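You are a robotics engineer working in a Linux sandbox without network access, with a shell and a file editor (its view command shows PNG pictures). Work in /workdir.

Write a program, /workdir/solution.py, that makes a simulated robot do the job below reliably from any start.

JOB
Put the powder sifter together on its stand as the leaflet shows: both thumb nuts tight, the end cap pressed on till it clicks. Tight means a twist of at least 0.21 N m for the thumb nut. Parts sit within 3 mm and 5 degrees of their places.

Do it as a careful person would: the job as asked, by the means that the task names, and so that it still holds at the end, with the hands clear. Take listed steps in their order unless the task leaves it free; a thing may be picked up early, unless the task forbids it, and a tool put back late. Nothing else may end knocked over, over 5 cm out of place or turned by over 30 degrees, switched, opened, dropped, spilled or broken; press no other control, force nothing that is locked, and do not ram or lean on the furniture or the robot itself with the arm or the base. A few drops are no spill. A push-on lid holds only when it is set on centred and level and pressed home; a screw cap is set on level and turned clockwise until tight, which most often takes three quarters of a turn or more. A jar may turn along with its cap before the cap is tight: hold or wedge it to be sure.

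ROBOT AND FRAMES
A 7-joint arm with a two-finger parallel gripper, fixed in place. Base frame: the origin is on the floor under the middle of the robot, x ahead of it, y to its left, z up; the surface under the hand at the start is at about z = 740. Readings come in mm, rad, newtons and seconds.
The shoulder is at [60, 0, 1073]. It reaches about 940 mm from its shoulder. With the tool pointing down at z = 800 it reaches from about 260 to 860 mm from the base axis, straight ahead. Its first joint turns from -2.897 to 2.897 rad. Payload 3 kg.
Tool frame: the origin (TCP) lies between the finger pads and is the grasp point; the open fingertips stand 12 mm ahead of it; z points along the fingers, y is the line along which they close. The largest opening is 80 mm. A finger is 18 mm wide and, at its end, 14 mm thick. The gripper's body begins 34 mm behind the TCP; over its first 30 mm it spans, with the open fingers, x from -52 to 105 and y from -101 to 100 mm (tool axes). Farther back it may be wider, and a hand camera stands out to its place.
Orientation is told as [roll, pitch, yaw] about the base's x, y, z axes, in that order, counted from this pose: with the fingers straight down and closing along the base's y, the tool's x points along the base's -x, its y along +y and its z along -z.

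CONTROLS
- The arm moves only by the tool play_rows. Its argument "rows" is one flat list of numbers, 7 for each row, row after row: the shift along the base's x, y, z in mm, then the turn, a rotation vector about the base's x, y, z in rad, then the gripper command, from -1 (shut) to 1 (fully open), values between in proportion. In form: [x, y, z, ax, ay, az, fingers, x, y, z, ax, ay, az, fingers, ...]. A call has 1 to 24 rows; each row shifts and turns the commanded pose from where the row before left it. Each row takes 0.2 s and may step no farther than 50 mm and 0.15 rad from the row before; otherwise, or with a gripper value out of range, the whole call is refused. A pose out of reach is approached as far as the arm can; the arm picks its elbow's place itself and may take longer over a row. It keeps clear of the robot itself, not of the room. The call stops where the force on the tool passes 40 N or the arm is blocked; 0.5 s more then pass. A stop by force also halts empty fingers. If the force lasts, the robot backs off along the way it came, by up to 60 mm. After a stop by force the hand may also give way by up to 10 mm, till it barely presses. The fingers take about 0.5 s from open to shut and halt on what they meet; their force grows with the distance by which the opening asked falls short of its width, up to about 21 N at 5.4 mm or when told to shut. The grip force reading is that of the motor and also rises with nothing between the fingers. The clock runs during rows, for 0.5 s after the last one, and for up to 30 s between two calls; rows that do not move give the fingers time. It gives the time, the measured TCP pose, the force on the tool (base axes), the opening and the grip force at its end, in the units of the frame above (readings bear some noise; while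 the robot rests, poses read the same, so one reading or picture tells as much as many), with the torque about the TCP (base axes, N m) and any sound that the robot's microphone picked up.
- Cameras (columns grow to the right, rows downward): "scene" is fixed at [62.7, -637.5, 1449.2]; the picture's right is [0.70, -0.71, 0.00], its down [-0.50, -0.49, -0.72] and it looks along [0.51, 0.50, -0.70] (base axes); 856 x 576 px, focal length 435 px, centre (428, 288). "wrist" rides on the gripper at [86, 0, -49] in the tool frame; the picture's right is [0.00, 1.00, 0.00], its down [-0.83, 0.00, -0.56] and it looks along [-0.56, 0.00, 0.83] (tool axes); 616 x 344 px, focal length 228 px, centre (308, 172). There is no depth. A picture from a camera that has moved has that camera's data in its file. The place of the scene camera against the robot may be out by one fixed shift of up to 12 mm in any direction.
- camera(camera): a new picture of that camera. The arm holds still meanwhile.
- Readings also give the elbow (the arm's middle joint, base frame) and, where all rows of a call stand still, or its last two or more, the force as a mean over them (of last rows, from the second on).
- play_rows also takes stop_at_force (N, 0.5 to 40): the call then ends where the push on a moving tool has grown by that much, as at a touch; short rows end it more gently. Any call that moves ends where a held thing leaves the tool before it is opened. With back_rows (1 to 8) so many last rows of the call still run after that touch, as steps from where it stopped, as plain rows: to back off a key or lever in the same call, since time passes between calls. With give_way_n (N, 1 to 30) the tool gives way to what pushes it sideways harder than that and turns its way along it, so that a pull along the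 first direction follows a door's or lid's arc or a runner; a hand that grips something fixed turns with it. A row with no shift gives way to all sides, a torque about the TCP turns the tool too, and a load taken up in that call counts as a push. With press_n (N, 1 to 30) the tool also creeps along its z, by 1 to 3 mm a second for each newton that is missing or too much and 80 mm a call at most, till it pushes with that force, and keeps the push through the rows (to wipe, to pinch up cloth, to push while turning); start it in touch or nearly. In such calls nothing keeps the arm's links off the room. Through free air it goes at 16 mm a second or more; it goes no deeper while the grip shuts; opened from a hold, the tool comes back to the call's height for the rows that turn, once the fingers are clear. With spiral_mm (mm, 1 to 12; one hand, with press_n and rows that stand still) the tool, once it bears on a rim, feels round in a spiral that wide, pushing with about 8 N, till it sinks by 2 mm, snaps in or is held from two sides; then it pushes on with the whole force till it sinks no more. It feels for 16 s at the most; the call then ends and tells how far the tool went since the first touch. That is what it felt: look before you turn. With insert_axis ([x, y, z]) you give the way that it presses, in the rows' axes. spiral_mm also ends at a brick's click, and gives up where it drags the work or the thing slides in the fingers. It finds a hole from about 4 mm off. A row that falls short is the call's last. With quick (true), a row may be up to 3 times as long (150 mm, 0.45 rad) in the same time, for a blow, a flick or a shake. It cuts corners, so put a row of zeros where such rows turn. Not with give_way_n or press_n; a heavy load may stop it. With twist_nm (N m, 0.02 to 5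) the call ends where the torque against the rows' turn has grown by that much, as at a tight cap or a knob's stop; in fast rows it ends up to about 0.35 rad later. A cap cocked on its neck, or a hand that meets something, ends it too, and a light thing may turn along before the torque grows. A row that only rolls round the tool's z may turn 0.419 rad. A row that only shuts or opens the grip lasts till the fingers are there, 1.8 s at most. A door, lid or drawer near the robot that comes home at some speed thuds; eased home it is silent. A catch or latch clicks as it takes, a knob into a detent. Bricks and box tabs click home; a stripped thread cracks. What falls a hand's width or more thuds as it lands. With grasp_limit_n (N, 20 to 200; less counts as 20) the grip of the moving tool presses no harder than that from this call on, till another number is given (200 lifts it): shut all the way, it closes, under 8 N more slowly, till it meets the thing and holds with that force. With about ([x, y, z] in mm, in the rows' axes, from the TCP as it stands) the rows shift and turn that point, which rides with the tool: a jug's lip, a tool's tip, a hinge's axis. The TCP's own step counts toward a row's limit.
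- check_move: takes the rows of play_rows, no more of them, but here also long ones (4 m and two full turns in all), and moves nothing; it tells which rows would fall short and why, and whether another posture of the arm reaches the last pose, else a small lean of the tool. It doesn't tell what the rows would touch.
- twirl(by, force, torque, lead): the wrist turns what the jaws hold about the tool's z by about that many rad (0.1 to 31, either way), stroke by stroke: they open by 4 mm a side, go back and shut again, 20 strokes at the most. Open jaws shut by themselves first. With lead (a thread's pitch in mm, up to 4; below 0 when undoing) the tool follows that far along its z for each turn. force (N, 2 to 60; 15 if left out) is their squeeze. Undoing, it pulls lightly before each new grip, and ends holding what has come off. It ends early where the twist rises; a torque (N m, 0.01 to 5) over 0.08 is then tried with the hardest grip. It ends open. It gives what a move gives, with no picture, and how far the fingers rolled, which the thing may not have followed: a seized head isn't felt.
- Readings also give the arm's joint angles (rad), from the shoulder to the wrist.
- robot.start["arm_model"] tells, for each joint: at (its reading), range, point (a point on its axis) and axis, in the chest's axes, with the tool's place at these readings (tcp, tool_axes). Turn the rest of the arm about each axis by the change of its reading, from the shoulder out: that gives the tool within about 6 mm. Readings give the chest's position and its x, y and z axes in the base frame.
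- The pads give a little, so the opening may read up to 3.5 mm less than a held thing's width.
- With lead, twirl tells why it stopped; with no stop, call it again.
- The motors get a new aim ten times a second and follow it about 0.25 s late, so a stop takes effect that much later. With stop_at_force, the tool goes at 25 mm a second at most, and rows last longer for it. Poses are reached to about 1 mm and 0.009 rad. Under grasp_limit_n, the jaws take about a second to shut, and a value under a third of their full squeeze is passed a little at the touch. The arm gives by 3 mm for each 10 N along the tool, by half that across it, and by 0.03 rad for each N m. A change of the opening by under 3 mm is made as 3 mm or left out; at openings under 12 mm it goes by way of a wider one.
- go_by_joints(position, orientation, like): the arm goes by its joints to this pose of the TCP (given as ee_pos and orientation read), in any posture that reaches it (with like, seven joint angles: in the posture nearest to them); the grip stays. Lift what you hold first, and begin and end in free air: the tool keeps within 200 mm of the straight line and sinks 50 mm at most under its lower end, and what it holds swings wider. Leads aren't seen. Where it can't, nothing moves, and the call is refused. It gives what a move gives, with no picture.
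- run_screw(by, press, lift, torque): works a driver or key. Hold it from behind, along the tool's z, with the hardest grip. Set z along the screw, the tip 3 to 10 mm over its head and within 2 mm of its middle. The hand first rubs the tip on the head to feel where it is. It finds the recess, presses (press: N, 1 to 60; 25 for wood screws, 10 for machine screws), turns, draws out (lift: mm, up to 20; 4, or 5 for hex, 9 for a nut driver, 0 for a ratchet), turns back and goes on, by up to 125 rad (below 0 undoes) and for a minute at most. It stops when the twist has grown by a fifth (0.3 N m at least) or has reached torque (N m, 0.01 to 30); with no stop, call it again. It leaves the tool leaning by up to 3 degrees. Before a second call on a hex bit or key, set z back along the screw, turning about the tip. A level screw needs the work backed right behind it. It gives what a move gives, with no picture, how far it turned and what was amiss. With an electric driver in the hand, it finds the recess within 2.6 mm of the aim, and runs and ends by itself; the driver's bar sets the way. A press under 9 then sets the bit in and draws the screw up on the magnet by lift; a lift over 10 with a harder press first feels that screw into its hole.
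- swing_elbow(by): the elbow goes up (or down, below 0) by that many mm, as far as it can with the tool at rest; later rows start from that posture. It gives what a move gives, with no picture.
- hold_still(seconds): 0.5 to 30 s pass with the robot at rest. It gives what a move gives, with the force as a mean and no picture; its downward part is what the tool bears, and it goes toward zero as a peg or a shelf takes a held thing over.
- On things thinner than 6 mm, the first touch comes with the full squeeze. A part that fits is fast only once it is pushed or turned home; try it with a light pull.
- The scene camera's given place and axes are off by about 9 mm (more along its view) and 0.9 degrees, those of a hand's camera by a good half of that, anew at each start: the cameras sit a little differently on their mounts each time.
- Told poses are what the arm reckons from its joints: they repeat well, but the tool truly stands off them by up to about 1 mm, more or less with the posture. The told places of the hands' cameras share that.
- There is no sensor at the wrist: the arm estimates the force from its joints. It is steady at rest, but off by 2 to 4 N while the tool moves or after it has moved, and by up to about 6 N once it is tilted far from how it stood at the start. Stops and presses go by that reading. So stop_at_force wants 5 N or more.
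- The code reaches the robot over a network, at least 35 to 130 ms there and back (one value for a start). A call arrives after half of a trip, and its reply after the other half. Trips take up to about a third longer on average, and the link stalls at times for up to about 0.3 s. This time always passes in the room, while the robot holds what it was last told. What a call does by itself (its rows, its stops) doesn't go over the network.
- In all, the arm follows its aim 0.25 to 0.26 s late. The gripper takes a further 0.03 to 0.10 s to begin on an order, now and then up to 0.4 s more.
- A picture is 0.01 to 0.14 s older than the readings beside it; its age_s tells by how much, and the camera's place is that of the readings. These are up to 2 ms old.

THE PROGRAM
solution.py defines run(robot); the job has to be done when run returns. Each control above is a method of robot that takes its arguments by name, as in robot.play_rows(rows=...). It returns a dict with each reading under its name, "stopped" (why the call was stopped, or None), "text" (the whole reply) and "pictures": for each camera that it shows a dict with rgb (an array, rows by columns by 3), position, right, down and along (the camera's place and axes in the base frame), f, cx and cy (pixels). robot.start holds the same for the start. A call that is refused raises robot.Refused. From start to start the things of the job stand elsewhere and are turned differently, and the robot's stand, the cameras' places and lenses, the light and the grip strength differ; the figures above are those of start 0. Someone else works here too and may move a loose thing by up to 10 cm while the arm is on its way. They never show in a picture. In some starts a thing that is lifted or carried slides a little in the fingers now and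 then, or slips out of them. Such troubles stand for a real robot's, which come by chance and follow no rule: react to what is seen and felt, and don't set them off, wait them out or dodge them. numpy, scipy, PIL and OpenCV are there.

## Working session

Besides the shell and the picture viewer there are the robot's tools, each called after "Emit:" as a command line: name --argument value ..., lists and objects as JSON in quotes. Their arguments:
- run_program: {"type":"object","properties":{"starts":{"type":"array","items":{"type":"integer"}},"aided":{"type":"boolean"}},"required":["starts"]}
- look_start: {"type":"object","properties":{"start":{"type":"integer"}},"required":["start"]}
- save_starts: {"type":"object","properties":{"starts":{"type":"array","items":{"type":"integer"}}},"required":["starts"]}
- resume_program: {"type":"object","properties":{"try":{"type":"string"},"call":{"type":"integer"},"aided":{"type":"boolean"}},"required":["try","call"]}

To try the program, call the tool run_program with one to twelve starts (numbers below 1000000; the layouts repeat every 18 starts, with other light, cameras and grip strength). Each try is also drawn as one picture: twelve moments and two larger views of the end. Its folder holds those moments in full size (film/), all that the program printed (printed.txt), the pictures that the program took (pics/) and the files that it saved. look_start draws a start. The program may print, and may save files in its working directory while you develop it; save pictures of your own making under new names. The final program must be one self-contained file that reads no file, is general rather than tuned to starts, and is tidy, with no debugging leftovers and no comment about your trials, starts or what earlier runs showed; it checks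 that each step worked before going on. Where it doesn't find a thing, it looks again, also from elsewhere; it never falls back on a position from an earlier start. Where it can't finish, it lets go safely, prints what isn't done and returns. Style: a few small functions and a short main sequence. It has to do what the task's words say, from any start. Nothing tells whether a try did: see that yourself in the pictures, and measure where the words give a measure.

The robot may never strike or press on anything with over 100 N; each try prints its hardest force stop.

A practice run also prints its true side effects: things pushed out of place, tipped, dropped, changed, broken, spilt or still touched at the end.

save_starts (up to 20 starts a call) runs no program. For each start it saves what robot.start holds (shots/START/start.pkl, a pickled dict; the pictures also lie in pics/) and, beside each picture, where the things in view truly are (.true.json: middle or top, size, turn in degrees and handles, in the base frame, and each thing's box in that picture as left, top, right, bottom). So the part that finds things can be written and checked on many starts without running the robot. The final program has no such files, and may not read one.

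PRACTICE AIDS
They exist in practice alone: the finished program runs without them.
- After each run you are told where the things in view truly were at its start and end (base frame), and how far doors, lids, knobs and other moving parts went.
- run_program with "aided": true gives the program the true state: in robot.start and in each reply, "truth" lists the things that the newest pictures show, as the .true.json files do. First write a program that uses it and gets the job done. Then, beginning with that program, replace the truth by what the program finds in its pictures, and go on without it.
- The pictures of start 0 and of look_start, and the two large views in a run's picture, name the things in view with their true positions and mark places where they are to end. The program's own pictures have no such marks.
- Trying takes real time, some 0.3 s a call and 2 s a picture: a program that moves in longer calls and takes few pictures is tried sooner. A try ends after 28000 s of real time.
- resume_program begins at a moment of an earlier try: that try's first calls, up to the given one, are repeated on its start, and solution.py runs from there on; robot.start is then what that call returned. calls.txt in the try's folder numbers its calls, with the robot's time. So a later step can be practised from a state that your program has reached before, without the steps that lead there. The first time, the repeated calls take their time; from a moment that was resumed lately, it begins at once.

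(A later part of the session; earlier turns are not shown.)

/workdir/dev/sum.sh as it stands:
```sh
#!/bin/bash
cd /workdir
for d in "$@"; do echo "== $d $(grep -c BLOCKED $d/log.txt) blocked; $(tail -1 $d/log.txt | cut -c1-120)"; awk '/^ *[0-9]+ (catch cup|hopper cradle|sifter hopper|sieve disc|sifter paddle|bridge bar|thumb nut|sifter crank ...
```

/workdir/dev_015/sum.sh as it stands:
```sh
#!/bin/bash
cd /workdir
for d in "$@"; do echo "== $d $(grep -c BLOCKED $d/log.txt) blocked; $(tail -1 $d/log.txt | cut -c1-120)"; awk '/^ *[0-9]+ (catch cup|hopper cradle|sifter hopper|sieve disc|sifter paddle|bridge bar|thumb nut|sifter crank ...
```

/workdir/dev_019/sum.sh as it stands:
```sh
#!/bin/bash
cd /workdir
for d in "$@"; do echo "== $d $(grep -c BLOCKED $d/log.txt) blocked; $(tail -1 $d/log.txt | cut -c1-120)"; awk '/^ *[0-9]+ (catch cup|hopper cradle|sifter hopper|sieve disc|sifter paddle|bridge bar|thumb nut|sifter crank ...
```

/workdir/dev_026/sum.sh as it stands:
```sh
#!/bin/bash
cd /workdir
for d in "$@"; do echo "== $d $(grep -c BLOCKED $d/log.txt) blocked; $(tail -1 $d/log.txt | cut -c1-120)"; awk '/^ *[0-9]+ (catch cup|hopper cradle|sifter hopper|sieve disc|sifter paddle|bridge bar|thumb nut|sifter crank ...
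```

Emit:
run_program --starts '[150,151,152,153,154,155,156,157]'

```text
start 150: the program ran to its end; ended at 841 s after 328 calls; force stops 0; side effects: none; picture: runs/032_start150/film.png
truly, at the start (base frame, mm): catch cup middle [176.0, 517.0, 770.0], turned 179.0 degrees; hopper cradle middle [229.0, 724.0, 746.0], turned -50.0 degrees; sifter hopper middle [51.0, 666.0, 776.0], turned -109.0 degrees; sieve disc middle [511.0, 486.0, 759.0], turned 171.0 degrees; sifter paddle middle [453.0, 266.0, 788.0], turned -14.0 degrees; bridge bar middle [694.0, 418.0, 746.0], turned 173.0 degrees; sifter crank middle [432.0, 667.0, 759.0], turned -36.0 degrees; thumb nut middle [189.0, 424.0, 748.0], turned 80.0 degrees; thumb nut middle [531.0, 371.0, 748.0], turned 19.0 degrees; end cap middle [327.0, 301.0, 748.0], turned 141.0 degrees
truly, at the end (base frame, mm): catch cup middle [325.0, 496.0, 782.0], turned -136.0 degrees; hopper cradle middle [326.0, 495.0, 851.0], turned -45.0 degrees; sifter hopper middle [325.0, 496.0, 864.0], turned -112.0 degrees; sieve disc middle [326.0, 495.0, 880.0], turned -143.0 degrees; bridge bar middle [326.0, 495.0, 911.0], turned -45.0 degrees; sifter crank middle [341.0, 480.0, 937.0], turned -45.0 degrees; thumb nut middle [382.0, 439.0, 925.0], turned 130.0 degrees; thumb nut middle [268.0, 552.0, 925.0], turned 90.0 degrees; end cap middle [327.0, 495.0, 939.0], turned 157.0 degrees; leaflet middle [577.0, 775.0, 873.0], turned -41.0 degrees

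start 151: the program ran to its end; ended at 756 s after 302 calls; force stops 0; side effects: none; picture: runs/032_start151/film.png
truly, at the start (base frame, mm): catch cup middle [262.0, 378.0, 770.0], turned -90.0 degrees; hopper cradle middle [359.0, 671.0, 746.0], turned 159.0 degrees; sifter hopper middle [181.0, 464.0, 776.0], turned -80.0 degrees; sieve disc middle [396.0, 255.0, 759.0], turned 29.0 degrees; sifter paddle middle [572.0, 337.0, 788.0], turned -80.0 degrees; bridge bar middle [621.0, 448.0, 746.0], turned -55.0 degrees; sifter crank middle [458.0, 193.0, 759.0], turned -142.0 degrees; thumb nut middle [148.0, 754.0, 748.0], turned 39.0 degrees; thumb nut middle [521.0, 410.0, 748.0], turned 27.0 degrees; end cap middle [613.0, 217.0, 748.0], turned 2.0 degrees
truly, at the end (base frame, mm): catch cup middle [361.0, 460.0, 782.0], turned -75.0 degrees; hopper cradle middle [361.0, 460.0, 851.0], turned 135.0 degrees; sifter hopper middle [361.0, 460.0, 864.0], turned -65.0 degrees; sieve disc middle [361.0, 459.0, 880.0], turned 75.0 degrees; sifter paddle middle [361.0, 459.0, 902.0], turned -46.0 degrees; bridge bar middle [361.0, 460.0, 911.0], turned -45.0 degrees; sifter crank middle [376.0, 444.0, 937.0], turned -44.0 degrees; thumb nut middle [304.0, 516.0, 925.0], turned -15.0 degrees; thumb nut middle [417.0, 403.0, 925.0], turned -44.0 degrees; end cap middle [361.0, 459.0, 938.0], turned 48.0 degrees; peg block middle [572.0, 337.0, 754.0], turned -80.0 degrees; leaflet middle [577.0, 747.0, 873.0], turned -46.0 degrees

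start 152: the program ran to its end; ended at 758 s after 306 calls; force stops 0; side effects: none; picture: runs/032_start152/film.png
truly, at the start (base frame, mm): catch cup middle [200.0, 364.0, 770.0], turned 141.0 degrees; hopper cradle middle [255.0, 612.0, 746.0], turned 18.0 degrees; sifter hopper middle [72.0, 511.0, 776.0], turned 135.0 degrees; sieve disc middle [727.0, 246.0, 759.0], turned -12.0 degrees; sifter paddle middle [494.0, 256.0, 788.0], turned -32.0 degrees; bridge bar middle [621.0, 373.0, 746.0], turned 131.0 degrees; sifter crank middle [491.0, 526.0, 759.0], turned 81.0 degrees; thumb nut middle [313.0, 281.0, 748.0], turned -65.0 degrees; thumb nut middle [420.0, 557.0, 748.0], turned 38.0 degrees; end cap middle [599.0, 151.0, 748.0], turned -25.0 degrees; peg block middle [494.0, 256.0, 754.0], turned -32.0 degrees
truly, at the end (base frame, mm): catch cup middle [325.0, 424.0, 782.0], turned -159.0 degrees; hopper cradle middle [325.0, 424.0, 851.0], turned 135.0 degrees; sifter hopper middle [325.0, 424.0, 864.0], turned 135.0 degrees; sieve disc middle [325.0, 423.0, 880.0], turned 34.0 degrees; sifter paddle middle [325.0, 423.0, 902.0], turned -45.0 degrees; bridge bar middle [325.0, 424.0, 911.0], turned 135.0 degrees; sifter crank middle [340.0, 408.0, 937.0], turned -45.0 degrees; thumb nut middle [269.0, 481.0, 925.0], turned -45.0 degrees; thumb nut middle [382.0, 368.0, 925.0], turned 123.0 degrees; end cap middle [325.0, 423.0, 938.0], turned 21.0 degrees; leaflet middle [611.0, 634.0, 873.0], turned -48.0 degrees

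start 153: the program ran to its end; ended at 884 s after 361 calls; force stops 0; side effects: none; picture: runs/032_start153/film.png
truly, at the start (base frame, mm): catch cup middle [75.0, 577.0, 770.0], turned 123.0 degrees; hopper cradle middle [179.0, 773.0, 746.0], turned -43.0 degrees; sifter hopper middle [-3.0, 688.0, 776.0], turned 171.0 degrees; sieve disc middle [465.0, 491.0, 759.0], turned 121.0 degrees; sifter paddle middle [425.0, 133.0, 788.0], turned -35.0 degrees; bridge bar middle [668.0, 243.0, 746.0], turned 64.0 degrees; sifter crank middle [399.0, 597.0, 759.0], turned -155.0 degrees; thumb nut middle [95.0, 485.0, 748.0], turned -171.0 degrees; thumb nut middle [333.0, 675.0, 748.0], turned 146.0 degrees; end cap middle [507.0, 395.0, 748.0], turned 32.0 degrees; peg block middle [425.0, 133.0, 754.0], turned -35.0 degrees
truly, at the end (base frame, mm): catch cup middle [290.0, 459.0, 782.0], turned 112.0 degrees; hopper cradle middle [290.0, 461.0, 851.0], turned -45.0 degrees; sifter hopper middle [290.0, 460.0, 864.0], turned 171.0 degrees; sieve disc middle [289.0, 459.0, 880.0], turned 137.0 degrees; sifter paddle middle [289.0, 460.0, 902.0], turned -45.0 degrees; bridge bar middle [289.0, 460.0, 911.0], turned 135.0 degrees; sifter crank middle [305.0, 445.0, 937.0], turned -45.0 degrees; thumb nut middle [346.0, 403.0, 925.0], turned -55.0 degrees; thumb nut middle [233.0, 516.0, 925.0], turned -163.0 degrees; end cap middle [289.0, 460.0, 938.0], turned 120.0 degrees; leaflet middle [521.0, 692.0, 873.0], turned -45.0 degrees

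start 154: the program ran to its end; ended at 833 s after 324 calls; force stops 0; side effects: none; picture: runs/032_start154/film.png
truly, at the start (base frame, mm): catch cup middle [41.0, 575.0, 770.0], turned -126.0 degrees; hopper cradle middle [248.0, 759.0, 746.0], turned 163.0 degrees; sifter hopper middle [69.0, 848.0, 776.0], turned 22.0 degrees; sieve disc middle [317.0, 369.0, 759.0], turned -50.0 degrees; sifter paddle middle [488.0, 285.0, 788.0], turned -46.0 degrees; bridge bar middle [495.0, 433.0, 746.0], turned -47.0 degrees; sifter crank middle [402.0, 596.0, 759.0], turned -90.0 degrees; thumb nut middle [111.0, 602.0, 748.0], turned 51.0 degrees; thumb nut middle [153.0, 533.0, 748.0], turned -118.0 degrees; end cap middle [387.0, 451.0, 748.0], turned -163.0 degrees; peg block middle [488.0, 285.0, 754.0], turned -46.0 degrees
truly, at the end (base frame, mm): hopper cradle middle [255.0, 565.0, 851.0], turned -45.0 degrees; sifter hopper middle [255.0, 565.0, 864.0], turned -8.0 degrees; sieve disc middle [255.0, 566.0, 880.0], turned -35.0 degrees; bridge bar middle [254.0, 566.0, 911.0], turned -45.0 degrees; sifter crank middle [270.0, 551.0, 937.0], turned -45.0 degrees; thumb nut middle [198.0, 622.0, 925.0], turned 153.0 degrees; thumb nut middle [311.0, 509.0, 925.0], turned -36.0 degrees; end cap middle [255.0, 566.0, 938.0], turned -137.0 degrees; leaflet middle [442.0, 888.0, 873.0], turned -45.0 degrees

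start 155: the program ran to its end; ended at 849 s after 338 calls; force stops 0; side effects: none; picture: runs/032_start155/film.png
truly, at the start (base frame, mm): catch cup middle [22.0, 573.0, 770.0], turned 2.0 degrees; hopper cradle middle [170.0, 693.0, 746.0], turned -118.0 degrees; sifter hopper middle [73.0, 827.0, 776.0], turned -90.0 degrees; sieve disc middle [427.0, 543.0, 759.0], turned -53.0 degrees; sifter paddle middle [467.0, 224.0, 788.0], turned -57.0 degrees; bridge bar middle [611.0, 307.0, 746.0], turned 98.0 degrees; sifter crank middle [180.0, 365.0, 759.0], turned -75.0 degrees; thumb nut middle [341.0, 597.0, 748.0], turned -96.0 degrees; thumb nut middle [281.0, 305.0, 748.0], turned -122.0 degrees; end cap middle [527.0, 141.0, 748.0], turned -165.0 degrees
truly, at the end (base frame, mm): catch cup middle [255.0, 496.0, 782.0], turned 48.0 degrees; hopper cradle middle [254.0, 496.0, 851.0], turned 136.0 degrees; sifter hopper middle [254.0, 496.0, 864.0], turned -135.0 degrees; sieve disc middle [255.0, 496.0, 880.0], turned -53.0 degrees; bridge bar middle [255.0, 495.0, 911.0], turned 135.0 degrees; sifter crank middle [270.0, 481.0, 937.0], turned -46.0 degrees; thumb nut middle [198.0, 552.0, 925.0], turned -81.0 degrees; thumb nut middle [311.0, 439.0, 925.0], turned -98.0 degrees; end cap middle [255.0, 496.0, 939.0], turned -72.0 degrees; leaflet middle [513.0, 766.0, 873.0], turned -43.0 degrees

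start 156: the program ran to its end; ended at 858 s after 328 calls; force stops 0; side effects: none; picture: runs/032_start156/film.png
truly, at the start (base frame, mm): catch cup middle [105.0, 508.0, 770.0], turned -119.0 degrees; hopper cradle middle [240.0, 812.0, 746.0], turned -49.0 degrees; sifter hopper middle [47.0, 822.0, 776.0], turned 129.0 degrees; sieve disc middle [320.0, 272.0, 759.0], turned -32.0 degrees; sifter paddle middle [540.0, 262.0, 788.0], turned -35.0 degrees; bridge bar middle [639.0, 451.0, 746.0], turned 25.0 degrees; sifter crank middle [501.0, 529.0, 759.0], turned -122.0 degrees; thumb nut middle [192.0, 454.0, 748.0], turned 162.0 degrees; thumb nut middle [376.0, 604.0, 748.0], turned -57.0 degrees; end cap middle [321.0, 386.0, 748.0], turned -57.0 degrees
truly, at the end (base frame, mm): hopper cradle middle [326.0, 495.0, 851.0], turned -45.0 degrees; sifter hopper middle [326.0, 495.0, 864.0], turned 99.0 degrees; sieve disc middle [325.0, 495.0, 880.0], turned -16.0 degrees; bridge bar middle [326.0, 494.0, 911.0], turned 135.0 degrees; sifter crank middle [341.0, 480.0, 937.0], turned -45.0 degrees; thumb nut middle [269.0, 552.0, 925.0], turned -126.0 degrees; thumb nut middle [382.0, 438.0, 925.0], turned 113.0 degrees; end cap middle [325.0, 495.0, 938.0], turned 1.0 degrees; leaflet middle [493.0, 800.0, 873.0], turned -46.0 degrees

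start 157: the program ran to its end; ended at 785 s after 311 calls; force stops 0; side effects: none; picture: runs/032_start157/film.png
truly, at the start (base frame, mm): catch cup middle [620.0, 132.0, 770.0], turned 88.0 degrees; hopper cradle middle [627.0, 460.0, 746.0], turned 122.0 degrees; sifter hopper middle [391.0, 347.0, 776.0], turned 92.0 degrees; sieve disc middle [394.0, 28.0, 759.0], turned -86.0 degrees; sifter paddle middle [538.0, -24.0, 788.0], turned -87.0 degrees; bridge bar middle [780.0, -46.0, 746.0], turned 13.0 degrees; sifter crank middle [717.0, 195.0, 759.0], turned -119.0 degrees; thumb nut middle [368.0, 458.0, 748.0], turned -52.0 degrees; thumb nut middle [394.0, 128.0, 748.0], turned -136.0 degrees; end cap middle [430.0, 202.0, 748.0], turned 18.0 degrees
truly, at the end (base frame, mm): catch cup middle [530.0, 220.0, 782.0], turned 178.0 degrees; hopper cradle middle [530.0, 220.0, 851.0], turned 90.0 degrees; sifter hopper middle [530.0, 220.0, 864.0], turned 92.0 degrees; sieve disc middle [530.0, 219.0, 880.0], turned -71.0 degrees; sifter paddle middle [530.0, 219.0, 902.0], turned -90.0 degrees; bridge bar middle [531.0, 220.0, 911.0], turned 90.0 degrees; sifter crank middle [531.0, 198.0, 937.0], turned -90.0 degrees; thumb nut middle [530.0, 300.0, 925.0], turned -78.0 degrees; thumb nut middle [530.0, 140.0, 925.0], turned -113.0 degrees; end cap middle [531.0, 219.0, 939.0], turned 93.0 degrees; peg block middle [538.0, -24.0, 754.0], turned -87.0 degrees; leaflet middle [885.0, 273.0, 873.0], turned -87.0 degrees
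```

```bash
cd /workdir; dev/sum.sh runs/032_*; grep -h " rest " runs/032_*/log.txt | awk '{print $NF}' | sort -n | tr '\n' ' '; cat runs/032_start150/printed.txt; ls runs/032_start150
```

```text
== runs/032_start150 0 blocked; The sifter is put together.
hopper 75 held [-0.0 0.4 -0.0 -15.3] [2.2 -0.8 -0.0 0.0] 0.24 0.92 SLID
nut 154 TROUBLE the arm was stopped on its way (stopped in row 7: the held thing left the tool; the commanded pose is now the measured one)
crank 259 TROUBLE the arm was stopped on its way (stopped in row 6: the held thing left the tool; the commanded pose is now the measured one)
== runs/032_start151 0 blocked; The sifter is put together.
bar 153 held [0.3 -0.2 -0.0 -3.0] [0.0 -0.2 -0.0 -0.0] 0.28 0.93 SUNK
== runs/032_start152 1 blocked; The sifter is put together.
nut 188 BLOCKED [0.5 0.3 13.7] 0.27
== runs/032_start153 0 blocked; The sifter is put together.
cup 39 MOVED [48.1 -39.1 0.0]
nut 173 EMPTY 0.00 [95.9 483.9 791.2] stopped in row 4: the held thing left the tool; the commanded pose is now the measured one
nut 173 TROUBLE the thumb nut is not in the fingers
nut 203 RIGHTING thumb nut
nut 281 held [0.0 0.1 -0.0 -3.7] [-0.0 0.3 0.0 0.0] 0.15 0.57 SUNK
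== runs/032_start154 0 blocked; The sifter is put together.
cup 29 MAKE ROOM hopper cradle 552.57
cup 40 held [-1.5 -0.4 -0.0 -0.5] [-0.1 -0.2 0.6 2.0] 0.31 0.88 SLID
hopper 100 held [0.6 1.1 -0.0 -4.0] [0.4 1.0 0.2 0.0] 0.20 0.90 SLID
paddle 143 held [0.5 -0.0 -0.0 -0.5] [0.1 0.9 0.6 5.2] 0.50 0.84 SLID
bar 165 held [0.2 -0.0 -0.0 -2.5] [0.0 -0.2 0.0 0.0] 0.34 0.93 SUNK
crank 258 TROUBLE the arm was stopped on its way (stopped in row 5: the held thing left the tool; the commanded pose is now the measured one)
== runs/032_start155 6 blocked; The sifter is put together.
hopper 91 held [0.1 1.2 0.0 -0.0] [0.2 -0.1 0.4 0.0] 0.54 0.89 SUNK
crank 246 MOVED [-44.9 63.9 -0.0]
cap 287 BLOCKED [-0.3 -1.0 -11.0] 1.55
cap 292 BLOCKED [0.1 -1.6 -4.5] 0.23
cap 300 BLOCKED [0.2 -1.4 -4.8] 0.24
cap 307 BLOCKED [-3.2 -0.8 -4.5] 2.96
cap 316 BLOCKED [-1.9 0.2 -4.2] 1.24
cap 321 BLOCKED [-2.5 -1.4 -4.3] 0.13
== runs/032_start156 0 blocked; The sifter is put together.
hopper 77 TROUBLE the sifter hopper is not where it was seen
== runs/032_start157 3 blocked; The sifter is put together.
hopper 85 held [-0.2 1.0 -0.0 -0.3] [0.0 -0.1 -0.6 -0.0] 0.34 0.90 SUNK
nut 227 BLOCKED [-0.1 0.2 14.1] 0.25
nut 236 BLOCKED [0.1 -0.3 14.8] 0.28
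nut 242 BLOCKED [0.1 -0.3 14.2] 0.17
0.39 0.42 0.43 0.46 0.46 0.47 0.48 0.48 0.49 0.51 0.51 0.55 0.56 0.57 0.59 0.63 calls.txt
film
film.png
log.txt
pics
printed.txt
rec.pkl
solution.py
```

View /workdir/runs/032_start153/film.png

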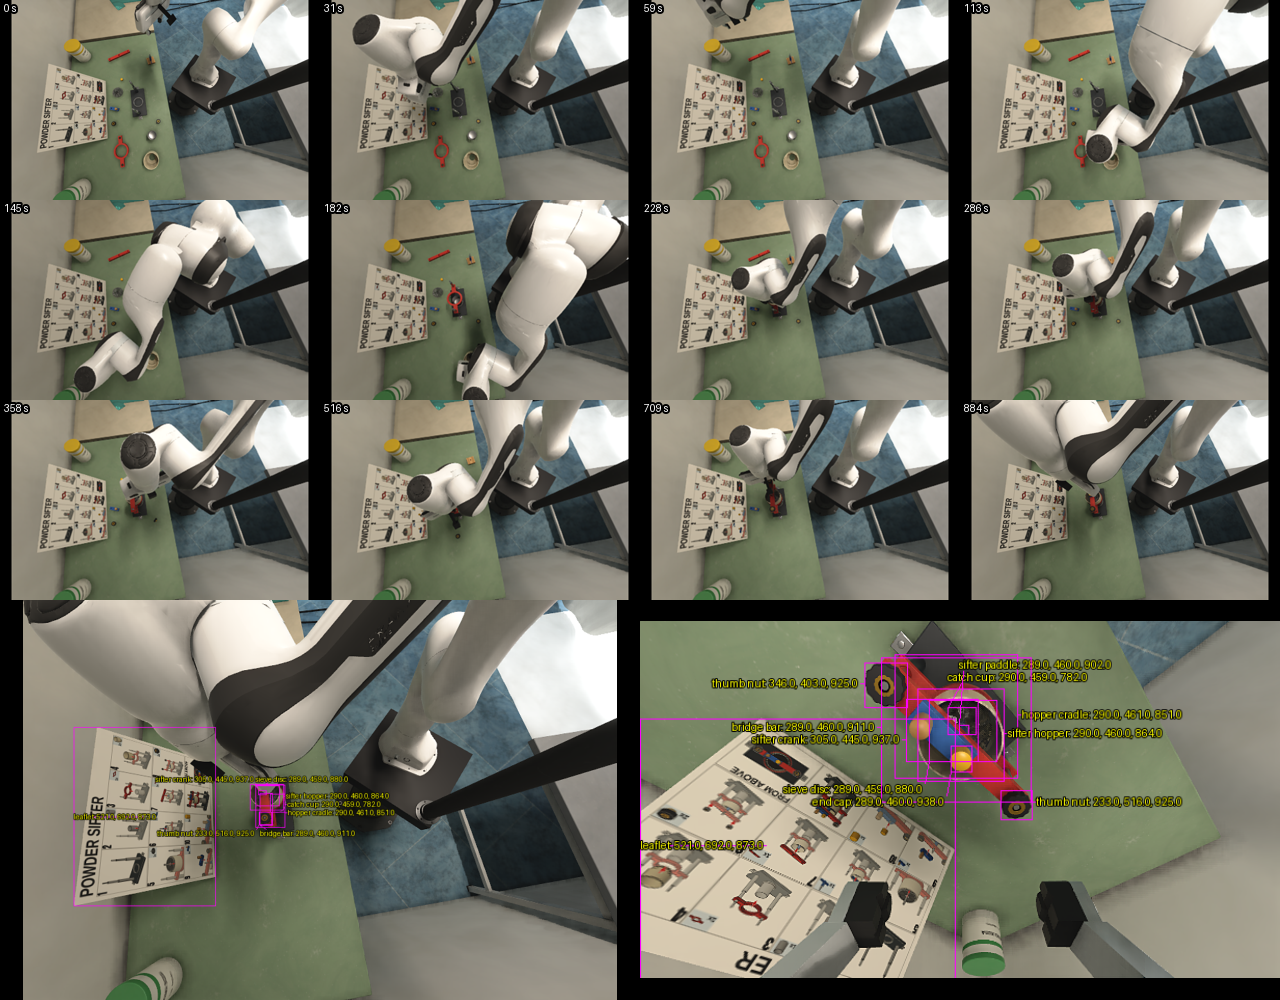

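```bash
cd /workdir; ls runs | tail -12; grep -n -i "cap" runs/032_start155*/log.txt | tail -60
```

```text
028_start140
029_start140
030_start140
031_start140
032_start150
032_start151
032_start152
032_start153
032_start154
032_start155
032_start156
032_start157
4: 36 survey 9 crank[174. 385.]0.92 bar[612. 308.]0.90 disc[428. 544.]0.86 cradle[171. 694.]0.79 cap[527. 142.]0.75 nut[341. 597.]0.72 cup[ 20. 573.]0.70 paddle[467. 224.]0.69 hopper[ 73. 827.]0.68 nut[279. 305.]0.49
136:266 end cap
```

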